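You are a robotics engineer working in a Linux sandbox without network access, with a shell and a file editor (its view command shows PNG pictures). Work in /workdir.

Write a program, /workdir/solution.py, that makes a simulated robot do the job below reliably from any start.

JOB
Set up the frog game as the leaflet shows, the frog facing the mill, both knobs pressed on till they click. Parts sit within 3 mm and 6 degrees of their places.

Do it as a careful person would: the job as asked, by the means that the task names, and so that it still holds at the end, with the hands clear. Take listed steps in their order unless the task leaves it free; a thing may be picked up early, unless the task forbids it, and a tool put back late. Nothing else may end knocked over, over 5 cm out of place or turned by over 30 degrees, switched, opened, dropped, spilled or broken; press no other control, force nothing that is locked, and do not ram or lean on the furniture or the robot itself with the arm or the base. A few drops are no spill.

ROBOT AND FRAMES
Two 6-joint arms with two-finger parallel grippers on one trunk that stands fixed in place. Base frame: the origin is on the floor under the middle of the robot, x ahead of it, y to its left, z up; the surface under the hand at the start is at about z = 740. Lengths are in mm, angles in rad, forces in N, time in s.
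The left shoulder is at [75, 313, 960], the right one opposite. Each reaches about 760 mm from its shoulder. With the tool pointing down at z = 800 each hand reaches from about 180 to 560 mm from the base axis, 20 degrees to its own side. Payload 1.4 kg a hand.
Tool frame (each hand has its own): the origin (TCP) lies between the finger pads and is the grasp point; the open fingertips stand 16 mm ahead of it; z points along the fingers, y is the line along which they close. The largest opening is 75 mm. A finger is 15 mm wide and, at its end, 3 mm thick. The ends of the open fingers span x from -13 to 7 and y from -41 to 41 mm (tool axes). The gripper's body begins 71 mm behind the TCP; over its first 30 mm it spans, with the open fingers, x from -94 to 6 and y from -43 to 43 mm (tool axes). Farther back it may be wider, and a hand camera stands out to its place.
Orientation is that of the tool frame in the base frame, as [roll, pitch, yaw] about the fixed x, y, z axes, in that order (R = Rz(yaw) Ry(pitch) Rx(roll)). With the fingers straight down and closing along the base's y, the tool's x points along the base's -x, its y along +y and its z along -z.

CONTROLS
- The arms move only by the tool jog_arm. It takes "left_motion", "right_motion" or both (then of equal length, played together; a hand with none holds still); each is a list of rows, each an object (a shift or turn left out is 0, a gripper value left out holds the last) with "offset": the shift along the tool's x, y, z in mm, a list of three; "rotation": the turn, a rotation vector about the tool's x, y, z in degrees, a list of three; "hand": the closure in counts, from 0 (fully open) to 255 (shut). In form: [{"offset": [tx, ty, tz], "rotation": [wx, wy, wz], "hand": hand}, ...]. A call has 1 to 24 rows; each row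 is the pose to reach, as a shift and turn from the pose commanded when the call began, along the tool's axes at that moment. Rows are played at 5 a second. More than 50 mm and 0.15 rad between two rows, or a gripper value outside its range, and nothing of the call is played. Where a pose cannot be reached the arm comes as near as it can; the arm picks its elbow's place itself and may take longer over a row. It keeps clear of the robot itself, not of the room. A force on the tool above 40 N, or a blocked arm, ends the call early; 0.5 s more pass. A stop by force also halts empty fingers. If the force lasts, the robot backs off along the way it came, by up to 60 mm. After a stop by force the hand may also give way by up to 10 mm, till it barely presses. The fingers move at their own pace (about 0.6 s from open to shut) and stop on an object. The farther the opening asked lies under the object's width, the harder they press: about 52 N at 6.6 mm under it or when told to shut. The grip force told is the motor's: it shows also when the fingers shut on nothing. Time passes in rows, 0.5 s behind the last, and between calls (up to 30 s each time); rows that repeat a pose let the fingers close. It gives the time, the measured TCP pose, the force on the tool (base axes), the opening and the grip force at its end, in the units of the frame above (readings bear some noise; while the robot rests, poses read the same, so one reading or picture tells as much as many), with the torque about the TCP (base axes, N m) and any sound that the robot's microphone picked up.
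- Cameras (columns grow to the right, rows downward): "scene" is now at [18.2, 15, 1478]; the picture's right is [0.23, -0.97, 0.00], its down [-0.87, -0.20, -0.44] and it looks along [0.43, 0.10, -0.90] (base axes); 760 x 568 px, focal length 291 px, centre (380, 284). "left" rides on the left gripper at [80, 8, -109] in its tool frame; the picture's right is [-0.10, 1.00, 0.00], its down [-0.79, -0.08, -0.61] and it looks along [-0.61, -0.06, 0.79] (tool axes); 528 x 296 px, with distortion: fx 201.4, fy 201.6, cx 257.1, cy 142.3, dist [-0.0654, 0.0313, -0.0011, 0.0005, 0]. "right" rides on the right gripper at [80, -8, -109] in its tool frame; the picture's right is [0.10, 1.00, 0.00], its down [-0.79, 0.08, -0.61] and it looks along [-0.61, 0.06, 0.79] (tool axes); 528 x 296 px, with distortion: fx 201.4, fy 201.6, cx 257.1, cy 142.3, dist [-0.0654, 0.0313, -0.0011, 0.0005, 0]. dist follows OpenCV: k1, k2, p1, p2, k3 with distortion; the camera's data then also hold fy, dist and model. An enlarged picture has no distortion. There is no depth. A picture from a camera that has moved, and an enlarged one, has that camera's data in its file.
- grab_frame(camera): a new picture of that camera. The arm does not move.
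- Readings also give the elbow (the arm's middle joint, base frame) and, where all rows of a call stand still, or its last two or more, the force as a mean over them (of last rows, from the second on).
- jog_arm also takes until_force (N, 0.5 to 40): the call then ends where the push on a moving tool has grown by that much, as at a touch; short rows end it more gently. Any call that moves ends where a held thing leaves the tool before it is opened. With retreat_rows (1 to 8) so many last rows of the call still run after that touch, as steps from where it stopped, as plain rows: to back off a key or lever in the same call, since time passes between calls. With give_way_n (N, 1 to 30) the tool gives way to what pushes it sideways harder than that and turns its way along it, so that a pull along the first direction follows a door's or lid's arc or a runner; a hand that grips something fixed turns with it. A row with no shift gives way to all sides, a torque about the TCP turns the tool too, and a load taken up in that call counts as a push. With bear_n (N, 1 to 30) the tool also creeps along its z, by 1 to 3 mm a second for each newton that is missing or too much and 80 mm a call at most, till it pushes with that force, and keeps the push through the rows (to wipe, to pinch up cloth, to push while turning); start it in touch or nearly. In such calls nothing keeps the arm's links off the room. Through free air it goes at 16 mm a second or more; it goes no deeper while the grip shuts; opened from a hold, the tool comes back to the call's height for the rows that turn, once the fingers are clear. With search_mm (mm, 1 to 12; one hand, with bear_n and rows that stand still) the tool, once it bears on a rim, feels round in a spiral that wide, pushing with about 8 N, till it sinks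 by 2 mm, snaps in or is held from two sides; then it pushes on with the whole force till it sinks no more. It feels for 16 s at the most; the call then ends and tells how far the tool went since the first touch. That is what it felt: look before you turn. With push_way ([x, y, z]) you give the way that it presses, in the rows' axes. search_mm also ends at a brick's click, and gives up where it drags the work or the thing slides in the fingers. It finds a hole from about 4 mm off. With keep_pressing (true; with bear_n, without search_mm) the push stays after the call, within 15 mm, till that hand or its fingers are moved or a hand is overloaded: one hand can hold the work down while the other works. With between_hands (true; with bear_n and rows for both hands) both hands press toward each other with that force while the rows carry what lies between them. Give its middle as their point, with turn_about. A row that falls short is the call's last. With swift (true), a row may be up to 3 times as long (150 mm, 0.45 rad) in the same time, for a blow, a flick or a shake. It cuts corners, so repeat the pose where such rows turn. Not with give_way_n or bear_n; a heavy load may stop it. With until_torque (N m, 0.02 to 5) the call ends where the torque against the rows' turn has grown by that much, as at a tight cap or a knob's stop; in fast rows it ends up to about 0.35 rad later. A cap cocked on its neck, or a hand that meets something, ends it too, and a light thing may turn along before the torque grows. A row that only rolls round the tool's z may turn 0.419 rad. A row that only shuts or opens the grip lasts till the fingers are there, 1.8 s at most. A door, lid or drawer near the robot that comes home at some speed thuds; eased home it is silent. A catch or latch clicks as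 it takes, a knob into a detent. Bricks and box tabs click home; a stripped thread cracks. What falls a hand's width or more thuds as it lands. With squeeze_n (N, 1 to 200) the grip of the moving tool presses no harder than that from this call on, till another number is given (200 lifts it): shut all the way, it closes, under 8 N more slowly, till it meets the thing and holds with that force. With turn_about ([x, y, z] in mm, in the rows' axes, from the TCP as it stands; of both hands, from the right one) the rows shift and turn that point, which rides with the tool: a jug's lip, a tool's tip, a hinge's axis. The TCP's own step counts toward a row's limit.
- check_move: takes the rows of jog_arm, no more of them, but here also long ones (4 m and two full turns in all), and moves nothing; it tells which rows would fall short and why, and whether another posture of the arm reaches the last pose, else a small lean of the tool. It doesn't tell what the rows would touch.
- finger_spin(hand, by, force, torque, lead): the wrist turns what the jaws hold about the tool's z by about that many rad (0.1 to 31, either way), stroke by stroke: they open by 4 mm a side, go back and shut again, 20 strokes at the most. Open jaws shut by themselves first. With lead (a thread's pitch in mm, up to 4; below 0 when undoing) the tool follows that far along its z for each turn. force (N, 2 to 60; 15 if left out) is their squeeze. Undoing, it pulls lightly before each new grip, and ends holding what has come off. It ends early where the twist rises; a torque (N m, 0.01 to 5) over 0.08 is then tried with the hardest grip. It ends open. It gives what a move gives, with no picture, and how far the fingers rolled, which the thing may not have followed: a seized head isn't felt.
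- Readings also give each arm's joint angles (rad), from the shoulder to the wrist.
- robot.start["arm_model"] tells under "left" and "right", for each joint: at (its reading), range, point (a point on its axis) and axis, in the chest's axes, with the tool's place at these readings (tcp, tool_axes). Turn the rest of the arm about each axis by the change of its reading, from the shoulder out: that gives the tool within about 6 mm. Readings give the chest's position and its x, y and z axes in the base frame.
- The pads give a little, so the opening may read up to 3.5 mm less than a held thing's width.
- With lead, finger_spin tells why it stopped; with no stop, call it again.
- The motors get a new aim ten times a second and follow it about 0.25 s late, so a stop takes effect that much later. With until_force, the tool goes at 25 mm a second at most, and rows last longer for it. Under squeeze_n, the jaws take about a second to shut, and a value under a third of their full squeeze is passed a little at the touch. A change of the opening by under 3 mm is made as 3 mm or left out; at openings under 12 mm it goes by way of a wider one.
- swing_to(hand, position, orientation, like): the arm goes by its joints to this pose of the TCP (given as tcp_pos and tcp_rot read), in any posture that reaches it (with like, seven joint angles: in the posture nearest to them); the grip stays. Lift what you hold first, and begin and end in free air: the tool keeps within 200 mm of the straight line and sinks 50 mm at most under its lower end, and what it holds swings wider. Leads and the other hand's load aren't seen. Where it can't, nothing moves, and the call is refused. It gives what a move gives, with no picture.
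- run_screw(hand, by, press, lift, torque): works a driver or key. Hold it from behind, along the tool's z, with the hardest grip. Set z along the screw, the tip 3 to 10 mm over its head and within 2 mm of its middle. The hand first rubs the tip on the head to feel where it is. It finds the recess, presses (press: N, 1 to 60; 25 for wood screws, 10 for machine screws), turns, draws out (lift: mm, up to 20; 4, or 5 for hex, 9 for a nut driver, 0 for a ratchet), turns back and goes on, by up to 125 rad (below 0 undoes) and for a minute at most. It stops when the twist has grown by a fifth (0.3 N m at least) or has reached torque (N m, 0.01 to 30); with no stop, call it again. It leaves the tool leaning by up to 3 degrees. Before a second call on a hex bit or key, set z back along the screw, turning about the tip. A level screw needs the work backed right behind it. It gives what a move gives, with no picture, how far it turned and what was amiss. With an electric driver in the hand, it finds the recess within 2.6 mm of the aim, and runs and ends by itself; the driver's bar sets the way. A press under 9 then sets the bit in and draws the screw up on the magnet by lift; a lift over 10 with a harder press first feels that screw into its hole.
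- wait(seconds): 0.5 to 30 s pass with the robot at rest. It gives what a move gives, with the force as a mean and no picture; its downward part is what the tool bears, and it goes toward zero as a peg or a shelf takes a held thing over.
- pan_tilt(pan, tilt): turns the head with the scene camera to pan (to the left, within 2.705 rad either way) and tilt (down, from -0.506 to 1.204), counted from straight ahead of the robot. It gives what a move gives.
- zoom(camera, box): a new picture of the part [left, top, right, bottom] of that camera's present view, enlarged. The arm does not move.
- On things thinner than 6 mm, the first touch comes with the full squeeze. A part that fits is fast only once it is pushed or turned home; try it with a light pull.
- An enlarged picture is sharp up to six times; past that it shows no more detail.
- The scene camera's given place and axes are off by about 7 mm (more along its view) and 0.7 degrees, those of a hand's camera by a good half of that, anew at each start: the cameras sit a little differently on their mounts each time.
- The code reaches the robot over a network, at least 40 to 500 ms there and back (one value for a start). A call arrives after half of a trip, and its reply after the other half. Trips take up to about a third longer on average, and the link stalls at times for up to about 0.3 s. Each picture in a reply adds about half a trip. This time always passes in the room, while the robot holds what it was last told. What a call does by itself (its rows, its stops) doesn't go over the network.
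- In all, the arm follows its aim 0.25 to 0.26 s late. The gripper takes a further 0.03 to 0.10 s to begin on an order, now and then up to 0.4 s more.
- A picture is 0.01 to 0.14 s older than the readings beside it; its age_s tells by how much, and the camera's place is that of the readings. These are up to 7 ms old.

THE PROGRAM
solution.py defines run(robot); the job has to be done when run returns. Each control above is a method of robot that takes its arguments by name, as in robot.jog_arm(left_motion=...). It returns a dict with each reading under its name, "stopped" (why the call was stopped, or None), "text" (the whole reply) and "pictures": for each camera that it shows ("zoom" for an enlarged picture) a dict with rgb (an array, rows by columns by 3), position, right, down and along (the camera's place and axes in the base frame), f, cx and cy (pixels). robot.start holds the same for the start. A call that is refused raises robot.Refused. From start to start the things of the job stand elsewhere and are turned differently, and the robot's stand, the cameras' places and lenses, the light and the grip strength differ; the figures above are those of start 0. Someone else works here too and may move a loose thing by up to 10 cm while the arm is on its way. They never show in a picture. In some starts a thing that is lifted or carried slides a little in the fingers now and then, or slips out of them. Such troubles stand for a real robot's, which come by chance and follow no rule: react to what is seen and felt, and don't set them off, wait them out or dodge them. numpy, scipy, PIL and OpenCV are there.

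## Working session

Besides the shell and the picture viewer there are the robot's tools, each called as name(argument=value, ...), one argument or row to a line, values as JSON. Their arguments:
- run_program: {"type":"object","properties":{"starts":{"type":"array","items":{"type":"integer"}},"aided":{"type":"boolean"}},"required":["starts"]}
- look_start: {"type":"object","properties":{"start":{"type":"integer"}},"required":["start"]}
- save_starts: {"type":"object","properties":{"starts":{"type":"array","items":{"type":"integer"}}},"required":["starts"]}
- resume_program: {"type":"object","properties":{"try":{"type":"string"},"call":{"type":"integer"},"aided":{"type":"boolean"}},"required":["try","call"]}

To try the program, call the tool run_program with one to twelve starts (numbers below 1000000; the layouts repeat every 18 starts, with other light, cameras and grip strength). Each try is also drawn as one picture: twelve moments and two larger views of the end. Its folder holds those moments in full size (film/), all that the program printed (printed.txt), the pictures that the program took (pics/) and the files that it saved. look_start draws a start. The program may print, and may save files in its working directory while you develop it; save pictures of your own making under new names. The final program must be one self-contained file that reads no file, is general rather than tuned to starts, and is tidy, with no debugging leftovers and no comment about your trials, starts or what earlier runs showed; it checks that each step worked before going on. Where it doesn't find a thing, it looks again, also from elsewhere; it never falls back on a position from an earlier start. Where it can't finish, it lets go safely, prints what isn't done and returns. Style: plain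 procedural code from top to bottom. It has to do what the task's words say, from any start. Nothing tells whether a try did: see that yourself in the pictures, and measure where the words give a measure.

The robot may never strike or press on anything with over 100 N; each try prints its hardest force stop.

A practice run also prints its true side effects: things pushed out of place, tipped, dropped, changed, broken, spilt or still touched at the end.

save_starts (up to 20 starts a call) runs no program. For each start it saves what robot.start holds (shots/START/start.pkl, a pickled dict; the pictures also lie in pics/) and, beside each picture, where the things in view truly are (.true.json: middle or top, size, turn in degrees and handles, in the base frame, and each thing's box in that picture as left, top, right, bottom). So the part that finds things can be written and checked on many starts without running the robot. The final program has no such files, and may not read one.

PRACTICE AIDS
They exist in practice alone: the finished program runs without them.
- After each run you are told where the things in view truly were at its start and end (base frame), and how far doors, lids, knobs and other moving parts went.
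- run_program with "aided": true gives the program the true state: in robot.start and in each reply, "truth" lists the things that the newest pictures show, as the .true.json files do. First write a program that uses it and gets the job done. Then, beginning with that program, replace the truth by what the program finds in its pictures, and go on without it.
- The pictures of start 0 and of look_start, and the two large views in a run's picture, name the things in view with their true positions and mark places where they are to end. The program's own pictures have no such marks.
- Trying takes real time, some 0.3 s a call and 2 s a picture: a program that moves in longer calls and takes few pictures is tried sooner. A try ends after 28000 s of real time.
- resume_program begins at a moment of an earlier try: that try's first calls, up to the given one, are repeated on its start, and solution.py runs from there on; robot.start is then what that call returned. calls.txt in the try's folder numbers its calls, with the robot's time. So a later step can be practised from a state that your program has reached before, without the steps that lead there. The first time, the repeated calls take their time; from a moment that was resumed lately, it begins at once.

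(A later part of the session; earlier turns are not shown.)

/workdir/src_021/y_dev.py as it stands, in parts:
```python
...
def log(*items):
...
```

run_program(
  starts=[0,1,2,3,4,5,6,7,8,9,10,11],
  aided=true,
)

```text
start 0: the program ran to its end; ended at 1199 s after 834 calls; force stops 0; side effects: none; picture: runs/021_start0/film.png
truly, at the start (base frame, mm): tall post middle [511.0, 350.0, 794.0], turned -93.0 degrees; short post middle [396.0, 269.0, 769.0], turned -63.0 degrees; tall post middle [574.0, 432.0, 794.0], turned -84.0 degrees; short post middle [378.0, 405.0, 769.0], turned -110.0 degrees; back panel middle [540.0, 310.0, 792.0], turned 0.0 degrees; side panel middle [540.0, 260.0, 784.0], turned 0.0 degrees; side panel middle [540.0, 210.0, 784.0], turned 0.0 degrees; cast frog middle [655.0, -268.0, 773.0], turned -99.0 degrees; mill frame middle [560.0, -236.0, 763.0], turned -128.0 degrees; paddle wheel middle [446.0, -243.0, 753.0], turned -56.0 degrees; bridge middle [603.0, -369.0, 767.0], turned -104.0 degrees; bridge middle [496.0, -341.0, 767.0], turned -119.0 degrees; post knob middle [375.0, -271.0, 754.0], turned -117.0 degrees; post knob middle [387.0, -341.0, 754.0], turned -69.0 degrees
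truly, at the end (base frame, mm): tall post middle [656.0, 359.0, 752.0], turned 92.0 degrees; short post middle [270.0, -157.0, 787.0], turned -90.0 degrees; tall post middle [564.0, 494.0, 752.0], turned 99.0 degrees; short post middle [271.0, 127.0, 787.0], turned -90.0 degrees; back panel middle [540.0, 310.0, 792.0], turned 0.0 degrees; side panel middle [540.0, 260.0, 784.0], turned 0.0 degrees; side panel middle [540.0, 210.0, 784.0], turned 0.0 degrees; cast frog middle [655.0, -268.0, 773.0], turned -99.0 degrees; mill frame middle [560.0, -236.0, 763.0], turned -128.0 degrees; paddle wheel middle [449.0, -241.0, 753.0], turned -63.0 degrees; bridge middle [603.0, -369.0, 767.0], turned -104.0 degrees; bridge middle [496.0, -341.0, 767.0], turned -119.0 degrees; post knob middle [407.0, 434.0, 754.0], turned -26.0 degrees; post knob middle [387.0, -341.0, 754.0], turned -69.0 degrees
Not done: a knob is not in its place; the board is not back where it lay

start 1: the program ran to its end; ended at 1462 s after 794 calls; force stops 0; side effects: none; picture: runs/021_start1/film.png
truly, at the start (base frame, mm): tall post middle [740.0, 301.0, 794.0], turned -92.0 degrees; short post middle [493.0, 390.0, 769.0], turned -63.0 degrees; tall post middle [612.0, 429.0, 794.0], turned -84.0 degrees; short post middle [496.0, 443.0, 769.0], turned -58.0 degrees; back panel middle [540.0, 310.0, 792.0], turned 0.0 degrees; side panel middle [540.0, 260.0, 784.0], turned 0.0 degrees; side panel middle [540.0, 210.0, 784.0], turned 0.0 degrees; cast frog middle [649.0, -259.0, 773.0], turned -64.0 degrees; mill frame middle [512.0, -231.0, 763.0], turned -101.0 degrees; paddle wheel middle [401.0, -246.0, 753.0], turned -55.0 degrees; bridge middle [599.0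, -355.0, 767.0], turned -110.0 degrees; bridge middle [506.0, -380.0, 767.0], turned -76.0 degrees; post knob middle [409.0, -313.0, 754.0], turned -106.0 degrees; post knob middle [535.0, -460.0, 754.0], turned -73.0 degrees
truly, at the end (base frame, mm): tall post middle [740.0, 301.0, 794.0], turned -92.0 degrees; short post middle [493.0, 390.0, 769.0], turned -63.0 degrees; tall post middle [612.0, 429.0, 794.0], turned -84.0 degrees; short post middle [496.0, 443.0, 769.0], turned -58.0 degrees; back panel middle [540.0, 310.0, 792.0], turned 0.0 degrees; side panel middle [540.0, 260.0, 784.0], turned 0.0 degrees; side panel middle [540.0, 210.0, 784.0], turned 0.0 degrees; cast frog middle [392.0, -438.0, 758.0], turned 62.0 degrees; mill frame middle [495.0, -15.0, 788.0], turned -90.0 degrees; paddle wheel middle [495.0, -15.0, 799.0], turned 90.0 degrees; bridge middle [513.0, -101.0, 792.0], turned -90.0 degrees; bridge middle [513.0, 71.0, 792.0], turned 90.0 degrees; post knob middle [409.0, -315.0, 754.0], turned -110.0 degrees; post knob middle [535.0, -460.0, 754.0], turned -73.0 degrees
The frog game is set up.

start 2: the program ran to its end; ended at 1295 s after 944 calls; force stops 0; side effects: frog knob2 on the floor; picture: runs/021_start2/film.png
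truly, at the start (base frame, mm): short post middle [436.0, 345.0, 769.0], turned -125.0 degrees; tall post middle [625.0, 345.0, 794.0], turned -61.0 degrees; short post middle [350.0, 361.0, 769.0], turned -65.0 degrees; back panel middle [540.0, 310.0, 792.0], turned 0.0 degrees; side panel middle [540.0, 260.0, 784.0], turned 0.0 degrees; side panel middle [540.0, 210.0, 784.0], turned 0.0 degrees; cast frog middle [635.0, -230.0, 773.0], turned -109.0 degrees; mill frame middle [541.0, -276.0, 763.0], turned -83.0 degrees; paddle wheel middle [333.0, -255.0, 753.0], turned -66.0 degrees; bridge middle [620.0, -313.0, 767.0], turned -88.0 degrees; bridge middle [533.0, -422.0, 767.0], turned -120.0 degrees; post knob middle [459.0, -219.0, 754.0], turned -103.0 degrees; post knob middle [426.0, -451.0, 754.0], turned -72.0 degrees; game board middle [550.0, -15.0, 757.0], turned -90.0 degrees
truly, at the end (base frame, mm): tall post middle [651.0, 127.0, 812.0], turned 0.0 degrees; short post middle [546.0, 239.0, 752.0], turned -99.0 degrees; tall post middle [651.0, -157.0, 812.0], turned -180.0 degrees; short post middle [447.0, -157.0, 787.0], turned 90.0 degrees; back panel middle [540.0, 310.0, 792.0], turned 0.0 degrees; side panel middle [540.0, 259.0, 784.0], turned 0.0 degrees; side panel middle [539.0, 210.0, 784.0], turned 0.0 degrees; cast frog middle [635.0, -230.0, 773.0], turned -109.0 degrees; mill frame middle [541.0, -276.0, 763.0], turned -83.0 degrees; paddle wheel middle [333.0, -255.0, 753.0], turned -66.0 degrees; bridge middle [620.0, -313.0, 767.0], turned -88.0 degrees; bridge middle [533.0, -422.0, 767.0], turned -120.0 degrees; post knob middle [651.0, 127.0, 871.0], turned -70.0 degrees
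The frog game is set up.

start 3: the program ran to its end; ended at 1167 s after 860 calls; force stops 0; side effects: none; picture: runs/021_start3/film.png
truly, at the start (base frame, mm): tall post middle [766.0, 260.0, 794.0], turned -87.0 degrees; short post middle [494.0, 357.0, 769.0], turned -112.0 degrees; tall post middle [565.0, 352.0, 794.0], turned -70.0 degrees; short post middle [306.0, 268.0, 769.0], turned -114.0 degrees; back panel middle [540.0, 310.0, 792.0], turned 0.0 degrees; side panel middle [540.0, 260.0, 784.0], turned 0.0 degrees; side panel middle [540.0, 210.0, 784.0], turned 0.0 degrees; cast frog middle [636.0, -280.0, 773.0], turned -99.0 degrees; mill frame middle [503.0, -255.0, 763.0], turned -129.0 degrees; paddle wheel middle [326.0, -151.0, 753.0], turned -58.0 degrees; bridge middle [613.0, -382.0, 767.0], turned -116.0 degrees; bridge middle [516.0, -346.0, 767.0], turned -117.0 degrees; post knob middle [398.0, -359.0, 754.0], turned -114.0 degrees; post knob middle [310.0, -398.0, 754.0], turned -98.0 degrees
truly, at the end (base frame, mm): tall post middle [652.0, -157.0, 812.0], turned 180.0 degrees; short post middle [450.0, 129.0, 787.0], turned 90.0 degrees; tall post middle [654.0, 128.0, 812.0], turned 180.0 degrees; short post middle [448.0, -155.0, 787.0], turned 90.0 degrees; back panel middle [653.0, -15.0, 821.0], turned 90.0 degrees; side panel middle [466.0, 345.0, 763.0], turned 33.0 degrees; side panel middle [717.0, 170.0, 743.0], turned -26.0 degrees; cast frog middle [636.0, -280.0, 773.0], turned -99.0 degrees; mill frame middle [503.0, -255.0, 763.0], turned -129.0 degrees; paddle wheel middle [411.0, 454.0, 753.0], turned 17.0 degrees; bridge middle [613.0, -382.0, 767.0], turned -116.0 degrees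; bridge middle [516.0, -346.0, 767.0], turned -117.0 degrees; post knob middle [398.0, -359.0, 754.0], turned -114.0 degrees; post knob middle [310.0, -398.0, 754.0], turned -98.0 degrees
The frog game is set up.

start 4: the program ran to its end; ended at 919 s after 679 calls; force stops 0; side effects: none; picture: runs/021_start4/film.png
truly, at the start (base frame, mm): tall post middle [774.0, 344.0, 794.0], turned -83.0 degrees; short post middle [376.0, 341.0, 769.0], turned -102.0 degrees; tall post middle [566.0, 438.0, 794.0], turned -58.0 degrees; short post middle [516.0, 399.0, 769.0], turned -56.0 degrees; back panel middle [540.0, 310.0, 792.0], turned 0.0 degrees; side panel middle [540.0, 260.0, 784.0], turned 0.0 degrees; side panel middle [540.0, 210.0, 784.0], turned 0.0 degrees; cast frog middle [626.0, -287.0, 773.0], turned -48.0 degrees; mill frame middle [491.0, -252.0, 763.0], turned -70.0 degrees; paddle wheel middle [363.0, -272.0, 753.0], turned -94.0 degrees; bridge middle [702.0, -397.0, 767.0], turned -115.0 degrees; bridge middle [515.0, -339.0, 767.0], turned -61.0 degrees; post knob middle [522.0, -413.0, 754.0], turned -107.0 degrees; post knob middle [321.0, -390.0, 754.0], turned -63.0 degrees
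truly, at the end (base frame, mm): tall post middle [648.0, 129.0, 812.0], turned 1.0 degrees; short post middle [446.0, -157.0, 787.0], turned 90.0 degrees; tall post middle [650.0, -156.0, 812.0], turned 90.0 degrees; short post middle [444.0, 127.0, 787.0], turned 0.0 degrees; back panel middle [540.0, 313.0, 792.0], turned 0.0 degrees; side panel middle [541.0, 260.0, 784.0], turned 0.0 degrees; side panel middle [540.0, 210.0, 784.0], turned 0.0 degrees; cast frog middle [626.0, -287.0, 773.0], turned -48.0 degrees; mill frame middle [491.0, -252.0, 763.0], turned -70.0 degrees; paddle wheel middle [363.0, -272.0, 753.0], turned -94.0 degrees; bridge middle [702.0, -397.0, 767.0], turned -115.0 degrees; bridge middle [515.0, -339.0, 767.0], turned -61.0 degrees; post knob middle [650.0, -156.0, 871.0], turned -13.0 degrees; post knob middle [648.0, 129.0, 871.0], turned -25.0 degrees
The frog game is set up.

start 5: the program ran to its end; ended at 955 s after 530 calls; force stops 0; side effects: none; picture: runs/021_start5/film.png
truly, at the start (base frame, mm): tall post middle [681.0, 415.0, 794.0], turned -108.0 degrees; short post middle [497.0, 376.0, 769.0], turned -115.0 degrees; tall post middle [678.0, 361.0, 794.0], turned -113.0 degrees; short post middle [330.0, 342.0, 769.0], turned -121.0 degrees; back panel middle [540.0, 310.0, 792.0], turned 0.0 degrees; side panel middle [540.0, 260.0, 784.0], turned 0.0 degrees; side panel middle [540.0, 210.0, 784.0], turned 0.0 degrees; cast frog middle [673.0, -249.0, 773.0], turned -85.0 degrees; mill frame middle [562.0, -241.0, 763.0], turned -83.0 degrees; paddle wheel middle [453.0, -271.0, 753.0], turned -57.0 degrees; bridge middle [597.0, -348.0, 767.0], turned -103.0 degrees; bridge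 middle [503.0, -427.0, 767.0], turned -116.0 degrees; post knob middle [460.0, -348.0, 754.0], turned -98.0 degrees; post knob middle [332.0, -378.0, 754.0], turned -57.0 degrees
truly, at the end (base frame, mm): tall post middle [649.0, 128.0, 812.0], turned -90.0 degrees; short post middle [497.0, 376.0, 769.0], turned -115.0 degrees; tall post middle [649.0, -157.0, 812.0], turned -180.0 degrees; short post middle [330.0, 342.0, 769.0], turned -121.0 degrees; back panel middle [540.0, 310.0, 792.0], turned 0.0 degrees; side panel middle [540.0, 260.0, 784.0], turned 0.0 degrees; side panel middle [540.0, 210.0, 784.0], turned 0.0 degrees; cast frog middle [587.0, -15.0, 798.0], turned -90.0 degrees; mill frame middle [562.0, -241.0, 763.0], turned -83.0 degrees; paddle wheel middle [453.0, -271.0, 753.0], turned -57.0 degrees; bridge middle [597.0, -348.0, 767.0], turned -103.0 degrees; bridge middle [503.0, -427.0, 767.0], turned -116.0 degrees; post knob middle [649.0, 128.0, 871.0], turned -31.0 degrees; post knob middle [649.0, -157.0, 871.0], turned -112.0 degrees
The frog game is set up.

start 6: the program ran to its end; ended at 1466 s after 738 calls; force stops 0; side effects: none; picture: runs/021_start6/film.png
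truly, at the start (base frame, mm): tall post middle [550.0, 440.0, 794.0], turned -119.0 degrees; short post middle [542.0, 391.0, 769.0], turned -110.0 degrees; tall post middle [483.0, 351.0, 794.0], turned -60.0 degrees; short post middle [482.0, 413.0, 769.0], turned -84.0 degrees; back panel middle [540.0, 310.0, 792.0], turned 0.0 degrees; side panel middle [540.0, 260.0, 784.0], turned 0.0 degrees; side panel middle [540.0, 210.0, 784.0], turned 0.0 degrees; cast frog middle [697.0, -275.0, 773.0], turned -82.0 degrees; mill frame middle [495.0, -282.0, 763.0], turned -118.0 degrees; paddle wheel middle [330.0, -224.0, 753.0], turned -105.0 degrees; bridge middle [689.0, -408.0, 767.0], turned -83.0 degrees; bridge middle [499.0, -398.0, 767.0], turned -79.0 degrees; post knob middle [573.0, -324.0, 754.0], turned -109.0 degrees; post knob middle [311.0, -369.0, 754.0], turned -50.0 degrees
truly, at the end (base frame, mm): tall post middle [652.0, 131.0, 812.0], turned -180.0 degrees; short post middle [542.0, 391.0, 769.0], turned -110.0 degrees; tall post middle [653.0, -153.0, 812.0], turned -90.0 degrees; short post middle [482.0, 413.0, 769.0], turned -84.0 degrees; back panel middle [540.0, 310.0, 792.0], turned 0.0 degrees; side panel middle [540.0, 260.0, 784.0], turned 0.0 degrees; side panel middle [540.0, 210.0, 784.0], turned 0.0 degrees; cast frog middle [368.0, -501.0, 758.0], turned 45.0 degrees; mill frame middle [495.0, -282.0, 763.0], turned -118.0 degrees; paddle wheel middle [414.0, -405.0, 753.0], turned 164.0 degrees; bridge middle [689.0, -408.0, 767.0], turned -83.0 degrees; bridge middle [499.0, -398.0, 767.0], turned -79.0 degrees; post knob middle [652.0, 131.0, 871.0], turned -56.0 degrees; post knob middle [653.0, -153.0, 871.0],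 turned -124.0 degrees
The frog game is set up.

start 7: the program ran to its end; ended at 827 s after 616 calls; force stops 0; side effects: none; picture: runs/021_start7/film.png
truly, at the start (base frame, mm): tall post middle [575.0, 448.0, 794.0], turned -112.0 degrees; short post middle [362.0, 332.0, 769.0], turned -85.0 degrees; tall post middle [542.0, 367.0, 794.0], turned -107.0 degrees; short post middle [418.0, 430.0, 769.0], turned -94.0 degrees; back panel middle [540.0, 310.0, 792.0], turned 0.0 degrees; side panel middle [540.0, 260.0, 784.0], turned 0.0 degrees; side panel middle [540.0, 210.0, 784.0], turned 0.0 degrees; cast frog middle [613.0, -287.0, 773.0], turned -73.0 degrees; mill frame middle [478.0, -280.0, 763.0], turned -95.0 degrees; paddle wheel middle [361.0, -227.0, 753.0], turned -69.0 degrees; bridge middle [736.0, -356.0, 767.0], turned -111.0 degrees; bridge middle [580.0, -399.0, 767.0], turned -98.0 degrees; post knob middle [411.0, -304.0, 754.0], turned -63.0 degrees; post knob middle [488.0, -353.0, 754.0], turned -81.0 degrees
truly, at the end (base frame, mm): tall post middle [575.0, 448.0, 794.0], turned -112.0 degrees; short post middle [362.0, 332.0, 769.0], turned -85.0 degrees; tall post middle [542.0, 367.0, 794.0], turned -107.0 degrees; short post middle [418.0, 430.0, 769.0], turned -94.0 degrees; back panel middle [540.0, 310.0, 792.0], turned 0.0 degrees; side panel middle [540.0, 260.0, 784.0], turned 0.0 degrees; side panel middle [540.0, 210.0, 784.0], turned 0.0 degrees; cast frog middle [588.0, -17.0, 798.0], turned -90.0 degrees; mill frame middle [491.0, -17.0, 788.0], turned 90.0 degrees; paddle wheel middle [491.0, -19.0, 799.0], turned 90.0 degrees; bridge middle [682.0, -342.0, 749.0], turned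 -101.0 degrees; bridge middle [509.0, 69.0, 792.0], turned 90.0 degrees; post knob middle [411.0, -304.0, 754.0], turned -63.0 degrees; post knob middle [488.0, -353.0, 754.0], turned -81.0 degrees
The frog game is set up.

start 8: the program ran to its end; ended at 1196 s after 560 calls; force stops 0; side effects: none; picture: runs/021_start8/film.png
truly, at the start (base frame, mm): tall post middle [727.0, 298.0, 794.0], turned -62.0 degrees; short post middle [451.0, 344.0, 769.0], turned -74.0 degrees; tall post middle [662.0, 369.0, 794.0], turned -57.0 degrees; short post middle [325.0, 377.0, 769.0], turned -53.0 degrees; back panel middle [540.0, 310.0, 792.0], turned 0.0 degrees; side panel middle [540.0, 260.0, 784.0], turned 0.0 degrees; side panel middle [540.0, 210.0, 784.0], turned 0.0 degrees; cast frog middle [670.0, -276.0, 773.0], turned -103.0 degrees; mill frame middle [580.0, -290.0, 763.0], turned -113.0 degrees; paddle wheel middle [412.0, -228.0, 753.0], turned -88.0 degrees; bridge middle [673.0, -400.0, 767.0], turned -90.0 degrees; bridge middle [587.0, -377.0, 767.0], turned -58.0 degrees; post knob middle [512.0, -301.0, 754.0], turned -99.0 degrees; post knob middle [440.0, -460.0, 754.0], turned -91.0 degrees
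truly, at the end (base frame, mm): tall post middle [652.0, -157.0, 812.0], turned -180.0 degrees; short post middle [451.0, 344.0, 769.0], turned -74.0 degrees; tall post middle [650.0, 128.0, 812.0], turned -90.0 degrees; short post middle [325.0, 377.0, 769.0], turned -53.0 degrees; back panel middle [540.0, 310.0, 792.0], turned 0.0 degrees; side panel middle [540.0, 260.0, 784.0], turned 0.0 degrees; side panel middle [540.0, 210.0, 784.0], turned 0.0 degrees; cast frog middle [413.0, -350.0, 758.0], turned 75.0 degrees; mill frame middle [580.0, -290.0, 763.0], turned -113.0 degrees; paddle wheel middle [355.0, -269.0, 753.0], turned -88.0 degrees; bridge middle [673.0, -400.0, 767.0], turned -90.0 degrees; bridge middle [587.0, -377.0, 767.0], turned -58.0 degrees; post knob middle [650.0, 128.0, 871.0], turned -34.0 degrees; post knob middle [652.0, -157.0, 871.0], turned -76.0 degrees
The frog game is set up.

start 9: the program ran to its end; ended at 976 s after 554 calls; force stops 0; side effects: none; picture: runs/021_start9/film.png
truly, at the start (base frame, mm): tall post middle [608.0, 370.0, 794.0], turned -116.0 degrees; short post middle [461.0, 368.0, 769.0], turned -102.0 degrees; tall post middle [637.0, 435.0, 794.0], turned -95.0 degrees; short post middle [320.0, 318.0, 769.0], turned -101.0 degrees; back panel middle [540.0, 310.0, 792.0], turned 0.0 degrees; side panel middle [540.0, 260.0, 784.0], turned 0.0 degrees; side panel middle [540.0, 210.0, 784.0], turned 0.0 degrees; cast frog middle [660.0, -245.0, 773.0], turned -98.0 degrees; mill frame middle [550.0, -234.0, 763.0], turned -85.0 degrees; paddle wheel middle [346.0, -187.0, 753.0], turned -62.0 degrees; bridge middle [698.0, -344.0, 767.0], turned -134.0 degrees; bridge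 middle [543.0, -373.0, 767.0], turned -57.0 degrees; post knob middle [341.0, -335.0, 754.0], turned -100.0 degrees; post knob middle [468.0, -415.0, 754.0], turned -119.0 degrees
truly, at the end (base frame, mm): tall post middle [652.0, -158.0, 812.0], turned 180.0 degrees; short post middle [461.0, 368.0, 769.0], turned -102.0 degrees; tall post middle [652.0, 126.0, 812.0], turned -89.0 degrees; short post middle [320.0, 318.0, 769.0], turned -101.0 degrees; back panel middle [540.0, 310.0, 792.0], turned 0.0 degrees; side panel middle [540.0, 260.0, 784.0], turned 0.0 degrees; side panel middle [540.0, 210.0, 784.0], turned 0.0 degrees; cast frog middle [422.0, -280.0, 758.0], turned 105.0 degrees; mill frame middle [550.0, -234.0, 763.0], turned -85.0 degrees; paddle wheel middle [384.0, -507.0, 753.0], turned -33.0 degrees; bridge middle [698.0, -344.0, 767.0], turned -134.0 degrees; bridge middle [543.0, -373.0, 767.0], turned -57.0 degrees; post knob middle [652.0, 126.0, 871.0], turned -20.0 degrees; post knob middle [652.0, -158.0, 871.0], turned -86.0 degrees
solution.py:1664: RuntimeWarning: invalid value encountered in scalar subtract
  first = best_move([start, stop], limit - cheapest([stop, end])[0]) if bound < limit else None
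The frog game is set up.

start 10: the program ran to its end; ended at 1900 s after 1005 calls; force stops 0; side effects: none; picture: runs/021_start10/film.png
truly, at the start (base frame, mm): tall post middle [729.0, 373.0, 794.0], turned -58.0 degrees; short post middle [372.0, 348.0, 769.0], turned -120.0 degrees; tall post middle [629.0, 411.0, 794.0], turned -54.0 degrees; short post middle [473.0, 447.0, 769.0], turned -118.0 degrees; back panel middle [540.0, 310.0, 792.0], turned 0.0 degrees; side panel middle [540.0, 260.0, 784.0], turned 0.0 degrees; side panel middle [540.0, 210.0, 784.0], turned 0.0 degrees; cast frog middle [687.0, -242.0, 773.0], turned -82.0 degrees; mill frame middle [523.0, -235.0, 763.0], turned -118.0 degrees; paddle wheel middle [386.0, -239.0, 753.0], turned -97.0 degrees; bridge middle [620.0, -383.0, 767.0], turned -59.0 degrees; bridge middle [517.0, -360.0, 767.0], turned -117.0 degrees; post knob middle [425.0, -316.0, 754.0], turned -89.0 degrees; post knob middle [357.0, -408.0, 754.0], turned -123.0 degrees
truly, at the end (base frame, mm): tall post middle [653.0, 126.0, 812.0], turned -90.0 degrees; short post middle [448.0, -157.0, 787.0], turned 180.0 degrees; tall post middle [652.0, -158.0, 812.0], turned 180.0 degrees; short post middle [449.0, 127.0, 787.0], turned 179.0 degrees; back panel middle [473.0, 309.0, 765.0], turned 31.0 degrees; side panel middle [535.0, 304.0, 807.0], turned -1.0 degrees; side panel middle [614.0, 165.0, 753.0], turned 11.0 degrees; cast frog middle [687.0, -242.0, 773.0], turned -82.0 degrees; mill frame middle [523.0, -235.0, 763.0], turned -118.0 degrees; paddle wheel middle [386.0, -239.0, 753.0], turned -97.0 degrees; bridge middle [620.0, -383.0, 767.0], turned -59.0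 degrees; bridge middle [517.0, -360.0, 767.0], turned -117.0 degrees; post knob middle [425.0, -316.0, 754.0], turned -89.0 degrees; post knob middle [357.0, -408.0, 754.0], turned -123.0 degrees
The frog game is set up.

start 11: the program ran to its end; ended at 1516 s after 663 calls; force stops 0; side effects: none; picture: runs/021_start11/film.png
truly, at the start (base frame, mm): tall post middle [700.0, 276.0, 794.0], turned -66.0 degrees; short post middle [432.0, 348.0, 769.0], turned -73.0 degrees; tall post middle [643.0, 344.0, 794.0], turned -89.0 degrees; short post middle [443.0, 452.0, 769.0], turned -107.0 degrees; back panel middle [540.0, 310.0, 792.0], turned 0.0 degrees; side panel middle [540.0, 260.0, 784.0], turned 0.0 degrees; side panel middle [540.0, 210.0, 784.0], turned 0.0 degrees; cast frog middle [633.0, -252.0, 773.0], turned -64.0 degrees; mill frame middle [509.0, -269.0, 763.0], turned -126.0 degrees; paddle wheel middle [390.0, -158.0, 753.0], turned -76.0 degrees; bridge middle [750.0, -291.0, 767.0], turned -128.0 degrees; bridge middle [575.0, -422.0, 767.0], turned -102.0 degrees; post knob middle [314.0, -262.0, 754.0], turned -96.0 degrees; post knob middle [516.0, -405.0, 754.0], turned -77.0 degrees; game board middle [550.0, -15.0, 757.0], turned -90.0 degrees
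truly, at the end (base frame, mm): tall post middle [651.0, -158.0, 812.0], turned 180.0 degrees; short post middle [432.0, 348.0, 769.0], turned -73.0 degrees; tall post middle [652.0, 126.0, 812.0], turned -90.0 degrees; short post middle [443.0, 452.0, 769.0], turned -107.0 degrees; back panel middle [540.0, 310.0, 792.0], turned 0.0 degrees; side panel middle [540.0, 260.0, 784.0], turned 0.0 degrees; side panel middle [540.0, 210.0, 784.0], turned 0.0 degrees; cast frog middle [395.0, -423.0, 758.0], turned 46.0 degrees; mill frame middle [509.0, -269.0, 763.0], turned -126.0 degrees; paddle wheel middle [438.0, -238.0, 753.0], turned -167.0 degrees; bridge middle [750.0, -291.0, 767.0], turned -128.0 degrees; bridge middle [549.0, -410.0, 749.0], turned -105.0 degrees; post knob middle [652.0, 126.0, 871.0], turned -60.0 degrees; post knob middle [755.0, -437.0, 754.0], turned 102.0 degrees
The frog game is set up.
```

```bash
cd /workdir; cat dev/ev.sh; for s in 1 6 8 9; do echo "== $s"; grep -E "CHAOS drop|STEP frog|PLAN frog|SETBACK|DRAW|GIVEN|confirm.*frog|DONE frog|grasp" runs/021_start$s/log.txt | awk '/GIVEN/{print; exit} {print}' | cut -c1-125 | head -42; done
```

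```text
# ev.sh RUN lo hi [extra pattern] : main events
grep -E "STEP|SETBACK|CHAOS|confirm|PLAN|grasp|DONE|DRAW|lost|HEARD|MISTAKEN|mouths|drawn|pressed${4:+|$4}" /workdir/runs/$1/log.txt | awk -v a=$2 -v b=$3 '$1>=a && $1<=b' | sed 's/  */ /g; s/\[ /[/g; s/ \]/]/g; s/\. / /g; s/(\([a-z ]*\) \([0-9.]*\))/\2/g; s/the arm stopped: stopped in//; s/; the commanded.*//; s/ at \[[^]]*\]//; s/(the readings.*//' | cut -c1-170
== 1
13 confirm scene 1 frog 0.82 [ 652.7 -250.8  740. ] up [-0. -0. 10.] rivals ((frog [-0. -0. 10.] 0.82 -0.00) (frog [-0. -0. 1
93 STEP frog at [44.  0.] 1
94 PLAN frog right 2.47 True 39 [-12.    0.   39.9] [ 6.2  0.  -7.9] (61 61)
103 grasp 38.90 39
107 CHAOS drop frog 2 [ 621.  -200.2  785.6]
110 SETBACK CHAOS: the held thing left the tool 
116 confirm scene 1 frog 0.87 [ 643.7 -215.3  793.5] up [-6.2  3.  -7.3] rivals ((frog [-6.2  2.9 -7.3] 0.87 -0.00) (frog [-6
116 STEP frog at [44.  0.] 2
121 confirm right 2 frog 0.77 [ 657.  -220.4  778.5] up [-6.2  3.  -7.2] rivals () [-0.8 -1.8 -0.1]
126 STEP frog at [44.  0.] 3
127 DRAW frog [ 656.2 -220.   778.6] [-36.9 -15.4   0. ] [ 6.4  0.9 -7.6]
144 confirm scene 1 frog 0.80 [ 603.8 -227.6  783.6] up [-7.7  2.  -6. ] rivals ((frog [-8.   1.8 -5.7] 0.73 -0.02) (frog [-8
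144 STEP frog at [44.  0.] 4
149 confirm right 2 frog 0.75 [ 609.6 -230.2  776.6] up [-7.7  2.  -6. ] rivals ((frog [-7.8  1.9 -6. ] 0.73 -0.02) (frog [-7
152 PLAN frog right 7.00 False 39 [-10.3   0.   27.1] [3.7 0.  9.3] (51 61)
160 grasp 40.90 39
173 DONE frog False False
176 confirm scene 1 frog 0.41 [ 421.2 -428.4  740. ] up [-0.  -0.1 10. ] rivals ((frog [-0. -0. 10.] 0.40 -0.00) (frog [-0. -
177 confirm scene 1 frog 0.68 [ 419.3 -441.9  787.7] up [-6.1  2.9 -7.4] rivals ((frog [-5.9  3.2 -7.4] 0.65 -0.03) (frog [-6
177 STEP frog at [44.  0.] 5
182 confirm right 2 frog 0.71 [ 423.2 -446.5  780.1] up [-6.1  3.  -7.3] rivals ((frog [-6.3  2.9 -7.2] 0.65 -0.06) (frog [-6
185 PLAN frog right 7.59 False 39 [-8.3  0.  23.6] [ 6.2 -0.   7.9] (51 61)
193 grasp 42.90 39
206 DONE frog False False
209 confirm scene 1 frog 0.36 [ 377.2 -420.9  740. ] up [-0.1 -0.  10. ] rivals ((frog [-0. -0. 10.] 0.33 -0.03) (frog [-0.  
210 confirm scene 1 frog 0.51 [ 411.7 -434.   779.1] up [-6.9  2.6 -6.7] rivals ((frog [-8.2  0.6 -5.7] 0.50 -0.00) (frog [-7
215 confirm left 1 frog 0.44 [511.7 261.1 778.9] up [-7.4  1.  -6.7] rivals ((frog [-7.3  0.  -6.8] 0.23 -0.16) (frog [-7.3  
216 confirm left 1 frog 0.16 [466.5 291.8 779.3] up [-7.3  0.  -6.8] rivals ((frog [-7.3  0.  -6.8] 0.00 -0.10) (frog [-7.3  
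220 confirm left 1 frog 0.39 [ 387.1 -414.7  739.9] up [-0.  -0.1 10. ] rivals ((frog [ 0.  0. 10.] 0.24 -0.14) (frog [ 0.  0
221 confirm left 1 frog 0.71 [ 416.2 -426.1  784.6] up [-6.1  3.1 -7.3] rivals ((frog [-6.1  3.1 -7.3] 0.71 -0.00) (frog [-6.
224 STEP frog at [44.  0.] 6
229 confirm right 2 frog 0.70 [ 412.8 -434.4  780.5] up [-6.1  3.  -7.3] rivals ((frog [-6.1  3.1 -7.3] 0.70 -0.06) (frog [-6
232 PLAN frog right 6.26 False 39 [-8.3  0.  23.6] [ 6.2 -0.   7.9] (51 61)
240 grasp 43.20 39
253 DONE frog False False
256 confirm scene 1 frog 0.35 [ 376.3 -427.8  740. ] up [-0.   0.1 10. ] rivals ((frog [-0.  0. 10.] 0.32 -0.02) (frog [-0.  
257 confirm scene 1 frog 0.55 [ 410.2 -437.5  776.9] up [-7.6  2.2 -6.1] rivals ((frog [-7.1  2.2 -6.7] 0.54 -0.02) (frog [ 7
262 confirm left 1 frog 0.03 [597.  307.1 740. ] up [ 0.  0. 10.] rivals () [204.9 744.4  14.5]
263 confirm left 1 frog 0.50 [503.8 247.1 862.8] up [ 4.7  1.7 -8.7] rivals ((frog [ 0.9 -1.4 -9.9] 0.57 -0.01) (frog [ 2.6 -
264 confirm left 1 frog 0.49 [504.8 303.5 894.8] up [-1.2  2.4 -9.6] rivals ((frog [ 3.4  0.1 -9.4] 0.46 -0.01) (frog [ 2.9 -
265 confirm left 1 frog 0.47 [498.5 280.3 914.9] up [-4.1 -2.  -8.9] rivals ((frog [-1.2  6.1 -7.8] 0.42 -0.05) (frog [-1.9  
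266 confirm left 1 frog 0.39 [505.6 285.  899.8] up [ 3.8 -5.5 -7.4] rivals ((frog [-1.2  4.1 -9. ] 0.51 -0.02) (frog [ 0.9 -
== 6
12 confirm scene 1 frog 0.81 [ 695.6 -256.   740. ] up [-0. -0. 10.] rivals ((frog [-0. -0. 10.] 0.81 -0.00) (frog [-0. -0. 1
63 grasp 25.60 27
114 STEP frog at [44.  0.] 1
115 PLAN frog right 3.04 True 39 [-12.2   0.   39.5] [ 6.9  0.  -7.2] (61 61)
127 grasp 37.80 39
131 CHAOS drop frog 8 [561.5 -75.9 806.3]
134 SETBACK CHAOS: the held thing left the tool 
144 confirm left 1 frog 0.51 [622.   18.6 740. ] up [-0.  0. 10.] rivals ((frog [-0.  0. 10.] 0.51 -0.00) (frog [-0. -0. 10.]
145 confirm left 1 frog 0.54 [606.5   5.8 740.2] up [ 0.  0. 10.] rivals ((frog [-6.5 -0.6 -7.5] 0.61 -0.02) (frog [ 1.3 -9.9
157 confirm right 1 frog 0.24 [596.9 -42.8 779.3] up [-7.3  0.  -6.8] rivals () [-2.   3.2  2.5]
162 confirm left 1 frog 0.45 [523.  318.2 740.1] up [ 0.1 -0.  10. ] rivals ((frog [ 0.  0. 10.] 0.36 -0.00)) [-107.6  364.2 
164 confirm left 1 frog 0.07 [473.  284.8 779.3] up [-7.3  0.  -6.8] rivals ((frog [ 0.4 -9.9 -0.9] 0.12 -0.05)) [-166.2  354
168 confirm left 1 frog 0.00 [541.9 283.  779.3] up [-7.3  0.  -6.8] rivals ((frog [-7.3  0.  -6.8] 0.05 -0.35)) [-64.9 347.9
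193 confirm right 1 frog 0.56 [597.9 -53.9 778.3] up [-7.6 -1.4 -6.4] rivals ((frog [-7.6 -1.9 -6.3] 0.54 -0.00) (frog [-8.7 
196 STEP frog at [44.  0.] 2
202 confirm right 2 frog 0.69 [601.4 -44.7 778.3] up [-6.2 -3.6 -7. ] rivals ((frog [-6.2 -3.6 -7. ] 0.73 -0.02) (frog [-7.4 
207 STEP frog at [44.  0.] 3
208 DRAW frog [600.8 -44.5 777.9] [-23.4 -32.4   0. ] [ 5.2  2.2 -8.3]
231 confirm left 1 frog 0.38 [425.4 321.9 858.1] up [ 4.1  5.2 -7.5] rivals ((frog [ 5.5 -4.7 -6.9] 0.38 -0.04) (frog [-2.2 -
240 confirm right 1 frog 0.20 [605.9 -88.1 740. ] up [ 0.  0. 10.] rivals ((frog [ 0.  0. 10.] 0.15 -0.05)) [ -0.2 -15.4  14.
241 confirm right 1 frog 0.72 [580.4 -62.9 781.7] up [-6.2  3.1 -7.2] rivals ((frog [-6.2  3.1 -7.2] 0.72 -0.00) (frog [-6.2 
244 STEP frog at [44.  0.] 4
248 confirm right 2 frog 0.75 [581.5 -61.7 778.8] up [-6.2  3.  -7.3] rivals ((frog [-6.2  3.  -7.3] 0.75 -0.06) (frog [-6.2 
251 PLAN frog right 9.05 False 39 [-8.3  0.  23.6] [ 6.2 -0.   7.9] (51 61)
262 grasp 43.20 39
276 DONE frog False False
279 confirm scene 1 frog 0.29 [ 352.8 -470.1  740. ] up [ 0.  0. 10.] rivals ((frog [ 0.  0. 10.] 0.27 -0.06) (frog [ 0.  0. 
280 confirm scene 1 frog 0.48 [ 386.6 -492.   778. ] up [-7.6  0.9 -6.5] rivals ((frog [-7.6  0.8 -6.5] 0.48 -0.00) (frog [-7
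292 confirm right 1 frog 0.43 [ 359.3 -465.1  740.1] up [-0.  -0.1 10. ] rivals ((frog [-0.  0. 10.] 0.43 -0.00) (frog [ 0.1 
293 confirm right 1 frog 0.74 [ 380.4 -483.4  790. ] up [-5.8  3.  -7.6] rivals ((frog [-7.1  0.6 -7. ] 0.76 -0.01) (frog [-6
296 STEP frog at [44.  0.] 5
300 confirm right 2 frog 0.57 [ 386.4 -496.   780. ] up [-6.6  2.5 -7.1] rivals ((frog [-6.2  3.  -7.3] 0.56 -0.01) (frog [-6
303 PLAN frog right 6.50 False 39 [-8.3  0.  23.6] [ 6.2 -0.   7.9] (51 61)
310 grasp 42.80 39
324 DONE frog False False
327 confirm scene 1 frog 0.26 [ 348.4 -466.5  740. ] up [ 0.  0. 10.] rivals ((frog [ 0.  0. 10.] 0.25 -0.02) (frog [ 0.  0. 
328 confirm scene 1 frog 0.51 [ 382.2 -494.4  778.5] up [-7.1  2.6 -6.5] rivals ((frog [-7.   2.6 -6.6] 0.49 -0.01) (frog [-7
332 confirm left 1 frog 0.53 [497.  313.1 740. ] up [-0.  -0.1 10. ] rivals ((frog [ 0.  0. 10.] 0.25 -0.16) (frog [ 0.  0. 1
333 confirm left 1 frog 0.37 [559.9 314.  739.9] up [ 0.1 -0.  10. ] rivals ((frog [ 0.  0. 10.] 0.21 -0.10) (frog [ 0.  0. 1
334 confirm left 1 frog 0.26 [473.  290.1 740. ] up [ 0.  0. 10.] rivals ((frog [-0.1  0.  10. ] 0.26 -0.03) (frog [ 0.  0. 1
335 confirm left 1 frog 0.68 [498.9 289.9 832.2] up [-1.1 -0.4 -9.9] rivals ((frog [ 1.1  0.5 -9.9] 0.68 -0.01) (frog [ -0.8 
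340 confirm scene 1 frog 0.27 [ 348.4 -466.3  740. ] up [ 0.  0. 10.] rivals ((frog [ 0.  0. 10.] 0.25 -0.02) (frog [ 0.  0. 
== 8
12 confirm scene 1 frog 0.81 [ 677.2 -272.3  740. ] up [ 0.  0. 10.] rivals ((frog [ 0. -0. 10.] 0.81 -0.00) (frog [ 0.  0. 1
100 STEP frog at [44.  0.] 1
101 PLAN frog right 2.60 True 39 [-12.    0.   39.9] [ 6.2  0.  -7.9] (61 61)
108 grasp 38.80 39
112 CHAOS drop frog 9 [548.  -91.3 833.4]
115 SETBACK CHAOS: the held thing left the tool 
121 confirm scene 1 frog 0.31 [634.4 -88.4 740. ] up [-0.  -0.1 10. ] rivals ((frog [-0.  -0.1 10. ] 0.30 -0.00) (frog [ 0.  
122 confirm scene 1 frog 0.81 [ 613.9 -109.4  782.2] up [-6.3  3.  -7.2] rivals ((frog [-6.3  3.  -7.2] 0.81 -0.00) (frog [-6
122 STEP frog at [44.  0.] 2
127 confirm right 2 frog 0.81 [ 618.  -110.4  778.8] up [-6.2  3.1 -7.2] rivals ((frog [-1.   9.7 -2.1] 0.20 -0.61) (frog [-1
132 STEP frog at [44.  0.] 3
133 DRAW frog [ 616.8 -110.1  779. ] [-25.6 -30.7   0. ] [ 5.3  2.  -8.3]
149 confirm scene 1 frog 0.29 [ 610.7 -118.   740. ] up [ 0.  0. 10.] rivals ((frog [ 0.  0. 10.] 0.28 -0.01) (frog [ 0.  0. 
150 confirm scene 1 frog 0.79 [ 586.9 -142.3  776.6] up [-7.8  1.8 -6. ] rivals ((frog [-7.8  1.8 -6. ] 0.79 -0.00) (frog [-7
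150 STEP frog at [44.  0.] 4
155 confirm right 2 frog 0.81 [ 588.3 -142.8  776. ] up [-7.8  2.  -6. ] rivals ((frog [-7.8  2.  -6. ] 0.81 -0.05) (frog [-0
158 PLAN frog right 13.51 False 39 [-3.4  0.  20.3] [4.7 0.  8.8] (61 61)
167 grasp 42.30 39
181 DONE frog False False
184 confirm scene 1 frog 0.36 [ 363.9 -490.2  740. ] up [ 0.   0.1 10. ] rivals ((frog [ 0.  -0.1 10. ] 0.34 -0.02) (frog [ 0
185 confirm scene 1 frog 0.68 [ 362.4 -502.4  787.1] up [-6.1  2.9 -7.4] rivals ((frog [-6.1  2.9 -7.4] 0.67 -0.00) (frog [-6
185 STEP frog at [44.  0.] 5
192 confirm right 2 frog 0.69 [ 365.7 -507.1  779.9] up [-6.1  3.  -7.3] rivals ((frog [-6.1  3.  -7.3] 0.72 -0.03) (frog [-6
195 PLAN frog right 7.77 False 39 [-8.3  0.  23.6] [ 6.2 -0.   7.9] (51 61)
205 grasp 43.00 39
219 DONE frog False False
222 confirm scene 1 frog 0.34 [ 405.2 -341.   740. ] up [ 0.  0. 10.] rivals ((frog [ 0.  0. 10.] 0.34 -0.00) (frog [-0. -0. 
223 confirm scene 1 frog 0.69 [ 433.7 -340.   790. ] up [-6.   3.  -7.4] rivals ((frog [-6.   3.  -7.4] 0.69 -0.00) (frog [-6
223 STEP frog at [44.  0.] 6
228 confirm right 2 frog 0.68 [ 439.7 -345.2  779.4] up [-6.1  3.  -7.3] rivals ((frog [-6.1  3.  -7.3] 0.72 -0.02) (frog [-6
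231 PLAN frog right 7.55 False 39 [-8.3  0.  23.6] [ 6.2 -0.   7.9] (51 61)
239 grasp 43.00 39
253 DONE frog False False
256 confirm scene 1 frog 0.32 [ 405.1 -340.6  740. ] up [ 0.  0. 10.] rivals ((frog [-0.  0. 10.] 0.33 -0.00) (frog [ 0.  0. 
257 confirm scene 1 frog 0.71 [ 433.4 -339.8  790.4] up [-6.   3.  -7.4] rivals ((frog [-6.   3.  -7.4] 0.71 -0.00) (frog [-6
257 STEP frog at [44.  0.] 7
262 confirm right 2 frog 0.68 [ 439.6 -345.2  779.5] up [-6.1  3.  -7.3] rivals ((frog [-6.1  3.  -7.3] 0.72 -0.02) (frog [-6
265 PLAN frog right 7.55 False 39 [-8.3  0.  23.6] [ 6.2 -0.   7.9] (51 61)
274 grasp 43.40 39
287 DONE frog False False
290 confirm scene 1 frog 0.33 [ 407.3 -342.2  740.1] up [ 0.  0. 10.] rivals ((frog [ 0.  0. 10.] 0.32 -0.01) (frog [ 0.1 -0.
291 confirm scene 1 frog 0.67 [ 434.7 -341.9  790.3] up [-6.   3.  -7.4] rivals ((frog [-6.   3.  -7.4] 0.67 -0.00) (frog [-6
== 9
11 confirm scene 1 side panel 0.89 [529.5 261.8 744.9] up [ 0.1  0.1 10. ] rivals ((side  [-0. -0. 10.] 0.55 -0.45) (frog [ 0
12 confirm scene 1 frog 0.79 [ 657.4 -243.6  740. ] up [ 0. -0. 10.] rivals ((frog [ 0.  0. 10.] 0.78 -0.00) (frog [ 0.  0. 1
62 grasp 25.50 27
113 STEP frog at [44.  0.] 1
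114 PLAN frog right 2.34 True 39 [-11.8   0.   40.3] [ 5.3  0.  -8.5] (61 61)
122 grasp 38.00 39
126 CHAOS drop frog 4 [ 594.  -152.2  797.8]
129 SETBACK CHAOS: the held thing left the tool 
135 confirm scene 1 frog 0.34 [ 592.7 -141.7  739.9] up [-0. -0. 10.] rivals ((frog [-0. -0. 10.] 0.34 -0.00) (frog [ 0.  0. 
136 confirm scene 1 frog 0.79 [ 586.7 -163.9  791.7] up [-6.2  3.  -7.3] rivals ((frog [-6.2  3.  -7.3] 0.79 -0.00) (frog [-6
136 STEP frog at [44.  0.] 2
141 confirm right 2 frog 0.76 [ 597.9 -166.7  778. ] up [-6.2  3.  -7.2] rivals ((frog [-5.4  3.9 -7.5] 0.44 -0.52) (frog [-2
146 STEP frog at [44.  0.] 3
147 DRAW frog [ 597.4 -166.6  778.3] [-0.6 40.   0. ] [ 4.6  1.4 -8.8]
163 confirm scene 1 frog 0.28 [ 594.7 -143.8  740. ] up [ 0.  0. 10.] rivals ((frog [ 0.  0. 10.] 0.27 -0.01) (frog [ 0.  0. 
164 confirm scene 1 frog 0.74 [ 588.9 -169.1  776.5] up [-7.8  1.8 -6. ] rivals ((frog [-7.8  1.8 -6. ] 0.74 -0.00) (frog [-7
164 STEP frog at [44.  0.] 4
169 confirm right 2 frog 0.66 [ 590.7 -169.8  775.1] up [-7.8  1.9 -6. ] rivals ((frog [ 0.6 -9.9 -1.2] 0.37 -0.32) (frog [ 4
172 PLAN frog right 7.94 False 39 [-9.1  0.  26.9] [2.8 0.  9.6] (51 61)
181 grasp 41.00 39
195 DONE frog False False
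198 confirm scene 1 frog 0.15 [ 402.5 -425.9  740. ] up [ 0.  0. 10.] rivals ((frog [ 0.  0. 10.] 0.15 -0.00) (frog [ 0.  0. 
199 confirm scene 1 frog 0.15 [ 410.9 -435.9  740. ] up [ 0.  0. 10.] rivals ((frog [ 0.  0. 10.] 0.13 -0.02) (frog [ 0.  0. 
200 confirm scene 1 frog 0.81 [ 379.3 -424.2  785.3] up [-6.2  3.  -7.3] rivals ((frog [-6.2  3.  -7.3] 0.80 -0.00) (frog [-6
200 STEP frog at [44.  0.] 5
205 confirm right 2 frog 0.71 [ 382.1 -428.2  779.1] up [-6.2  3.1 -7.3] rivals ((frog [-6.1  3.1 -7.3] 0.71 -0.06) (frog [-7
208 PLAN frog right 8.32 False 39 [-5.5  0.  21.3] [6.4 0.  7.7] (51 61)
216 grasp 41.80 39
229 DONE frog False False
232 confirm scene 1 frog 0.24 [ 419.1 -302.5  740. ] up [ 0.  0. 10.] rivals ((frog [ 0.  0. 10.] 0.23 -0.01) (frog [ 0.  0. 
233 confirm scene 1 frog 0.69 [ 418.8 -270.4  788.3] up [-6.4  3.  -7.1] rivals ((frog [-6.4  3.  -7.1] 0.68 -0.01) (frog [-6
233 STEP frog at [44.  0.] 6
238 confirm right 2 frog 0.70 [ 424.3 -274.7  779.3] up [-6.5  2.8 -7.1] rivals ((frog [-6.3  3.  -7.1] 0.68 -0.02) (frog [-6
241 PLAN frog right 7.66 False 39 [-8.3  0.  23.6] [ 6.2 -0.   7.9] (51 61)
249 grasp 43.00 39
263 DONE frog False False
266 confirm scene 1 frog 0.29 [ 396.7 -274.9  740. ] up [ 0.  0. 10.] rivals ((frog [ 0.  0. 10.] 0.27 -0.01) (frog [ 0.  0. 
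267 confirm scene 1 frog 0.66 [ 430.4 -259.2  781.5] up [-6.2  2.8 -7.3] rivals ((frog [-6.2  2.9 -7.3] 0.64 -0.02) (frog [-6
267 STEP frog at [44.  0.] 7
272 confirm right 2 frog 0.74 [ 432.1 -260.1  779.7] up [-6.2  3.1 -7.3] rivals ((frog [-6.1  3.  -7.3] 0.72 -0.03) (frog [-6
275 PLAN frog right 7.69 False 39 [-8.3  0.  23.6] [ 6.2 -0.   7.9] (51 61)
283 grasp 43.20 39
```

```bash
cd /workdir && cat > dev/ev2.sh <<'E'
# ev2.sh RUN name [lo hi]: compact events for one part name
grep -E "CHAOS drop $2|STEP $2|PLAN $2|SETBACK|DRAW|GIVEN|confirm [a-z]+ 2 $2|DONE $2|grasp|MISTAKEN|lost" /workdir/runs/$1/log.txt | awk -v a=${3:-0} -v b=${4:-9999} '$1>=a && $1<=b' | sed 's/  */ /g; s/\[ /[/g; s/ \]/]/g; s/\. / /g; s/rivals.*)) */ /; s/the arm stopped: stopped in//; s/; the commanded.*//; s/ at \[[^]]*\]//; s/(the readings.*//' | grep -v "SETBACK CHAOS" | awk '/STEP/{s=$NF; next} {print (s?"#"s" ":"") $0; s=""}' | cut -c1-130
E
echo 0; sh dev/ev2.sh 021_start0 "tall post" 0 620 | head -50; echo 7;  sh dev/ev2.sh 021_start7 bridge 330 | head -40
```

```text
0
#1 92 PLAN tall post left 0.95 False 24 [-2.5 0 57.7] [1.4 0 -9.9] (46 46)
99 grasp 23.20 24
103 CHAOS drop tall post 5 [548.9 360.2 892.]
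114 lost tall post 0.23 1.00
#2 124 confirm left 2 tall post 0.92 [602.1 365.2 750.1] up [10 -0 0.] rivals () [-2 4.1 -1.8]
#3 133 confirm left 2 tall post 0.89 [572.1 456.7 747.8] up [10 -0 0.] rivals () [-3.1 2.9 -4.]
136 PLAN tall post left 17.57 False 24 [10.7 0 62.6] [-8.8 0 4.7] (46 46)
139 SETBACK the tall post is no longer where it was seen 
#4 149 confirm left 2 tall post 0.92 [571.3 457 749.2] up [10 0 -0.] rivals () [-3.6 3.3 -2.9]
152 PLAN tall post left 16.51 False 24 [10.9 0 39.7] [-9.3 0 3.7] (46 46)
155 SETBACK the tall post is no longer where it was seen 
#5 171 confirm left 2 tall post 0.87 [572.1 457.9 749.1] up [10 -0.1 -0.1] rivals () [-2.6 4.2 -3.7]
174 PLAN tall post left 19.46 False 24 [-10.9 0 27.7] [9.3 -0 3.7] (46 46)
177 SETBACK the tall post is no longer where it was seen 
#6 194 PLAN tall post left 16.80 False 24 [10.9 0 39.7] [-9.3 0 3.7] (46 46)
197 SETBACK the tall post is no longer where it was seen 
#7 206 confirm left 2 tall post 0.92 [572 458 748.5] up [10 -0 -0.1] rivals () [-2.8 4.2 -3.8]
209 PLAN tall post left 22.30 False 24 [10.9 0 27.7] [-9.3 0 3.7] (46 46)
212 SETBACK the tall post is no longer where it was seen 
#8 216 GIVEN UP tall post
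#1 223 confirm left 2 tall post 0.92 [571.7 457.6 749.2] up [10 0 -0.1] rivals () [-3.1 3.9 -3.1]
226 PLAN tall post left 22.86 False 24 [-10.9 0 27.7] [9.3 -0 3.7] (46 46)
229 SETBACK the tall post is no longer where it was seen 
#2 239 confirm left 2 tall post 0.92 [571.8 457.6 749.] up [10 -0 -0.1] rivals () [-3.1 3.9 -3.4]
242 PLAN tall post left 24.76 False 24 [10.9 0 27.7] [-9.3 0 3.7] (46 46)
245 SETBACK the tall post is no longer where it was seen 
#3 255 confirm left 2 tall post 0.92 [571.7 457.6 748.9] up [10 -0 -0.1] rivals () [-3.1 3.8 -3.4]
258 PLAN tall post left 26.31 False 24 [-10.9 0 27.7] [9.3 -0 3.7] (46 46)
261 SETBACK the tall post is no longer where it was seen 
#4 277 PLAN tall post left 18.19 False 24 [-9 0 35.4] [9 0 4.4] (46 46)
280 SETBACK the tall post is no longer where it was seen 
#5 297 PLAN tall post left 20.23 False 24 [-8.3 0 34.5] [8.5 0 5.3] (46 46)
300 SETBACK the tall post is no longer where it was seen 
#6 310 confirm left 2 tall post 0.92 [571.7 457.5 749.1] up [10 -0 -0.1] rivals () [-3.1 3.8 -3.3]
313 PLAN tall post left 27.54 False 24 [10.9 0 27.7] [-9.3 0 3.7] (46 46)
316 SETBACK the tall post is no longer where it was seen 
#7 326 confirm left 2 tall post 0.92 [571.7 457.6 749.1] up [10 -0 -0.1] rivals () [-3.1 3.8 -3.3]
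329 PLAN tall post left 29.16 False 24 [-10.9 0 27.7] [9.3 -0 3.7] (46 46)
332 SETBACK the tall post is no longer where it was seen 
#8 337 GIVEN UP tall post
346 grasp 23.20 24.00
374 grasp 23.50 24.00
415 grasp 23.20 24.00
446 grasp 23.50 24.00
488 grasp 25.40 27
510 grasp 25.40 27
520 SETBACK min() iterable argument is empty (most recent call last):
538 grasp 25.70 27
548 SETBACK min() iterable argument is empty (most recent call last):
567 grasp 25.40 27
7
341 DONE bridge False True
#3 344 PLAN bridge right 11.76 False 64 [-10.2 0 28.5] [8.3 0 -5.6] (75.00 75.00)
351 grasp 62.80 64
366 DONE bridge False True
#4 369 PLAN bridge right 0.76 True 18 [-0 2.5 50.7] [0 -1.4 -9.9] (40 40)
376 grasp 17.50 18
432 DONE bridge True True
#1 436 PLAN bridge right 7.93 False 64 [-10.2 0 28.5] [8.3 0 -5.6] (75.00 75.00)
444 grasp 62.80 64
448 CHAOS drop bridge 2 [736.9 -371.5 820.2]
#2 464 confirm right 2 bridge 0.86 [738.1 -371.5 749.] up [10 -0 -0.] rivals () [-0.4 -2.8 -0.1]
#3 470 DRAW bridge [736.3 -370.5 748.7] [-140.7 52.1 0.] [6.4 -0.6 -7.6]
#4 491 confirm right 2 bridge 0.83 [731.3 -367.6 748.8] up [10 0 0.] rivals () [-1.2 -3 -0.2]
494 DRAW bridge [731.5 -367.6 748.6] [-109.6 9.8 0.] [5.6 -0.5 -8.3]
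#5 518 confirm right 2 bridge 0.83 [731 -367.6 748.2] up [10 -0 0.] rivals () [0.2 -3 -0.7]
521 DRAW bridge [731.2 -367.7 748.2] [-103.2 38 0.] [5.6 -0.5 -8.3]
#6 543 confirm right 2 bridge 0.85 [721.4 -363.7 748.2] up [10 -0 0.] rivals () [-0.4 -3 -0.7]
546 DRAW bridge [721.6 -363.7 748.1] [-123 85.9 0.] [5.6 -0.5 -8.3]
#7 567 confirm right 2 bridge 0.85 [720.8 -354.1 748.2] up [10 -0 0.] rivals () [-0.7 -3 -0.6]
570 DRAW bridge [721 -354.1 748.2] [-108.1 -20.4 0.] [5.6 -0.4 -8.3]
#8 585 GIVEN UP bridge
```

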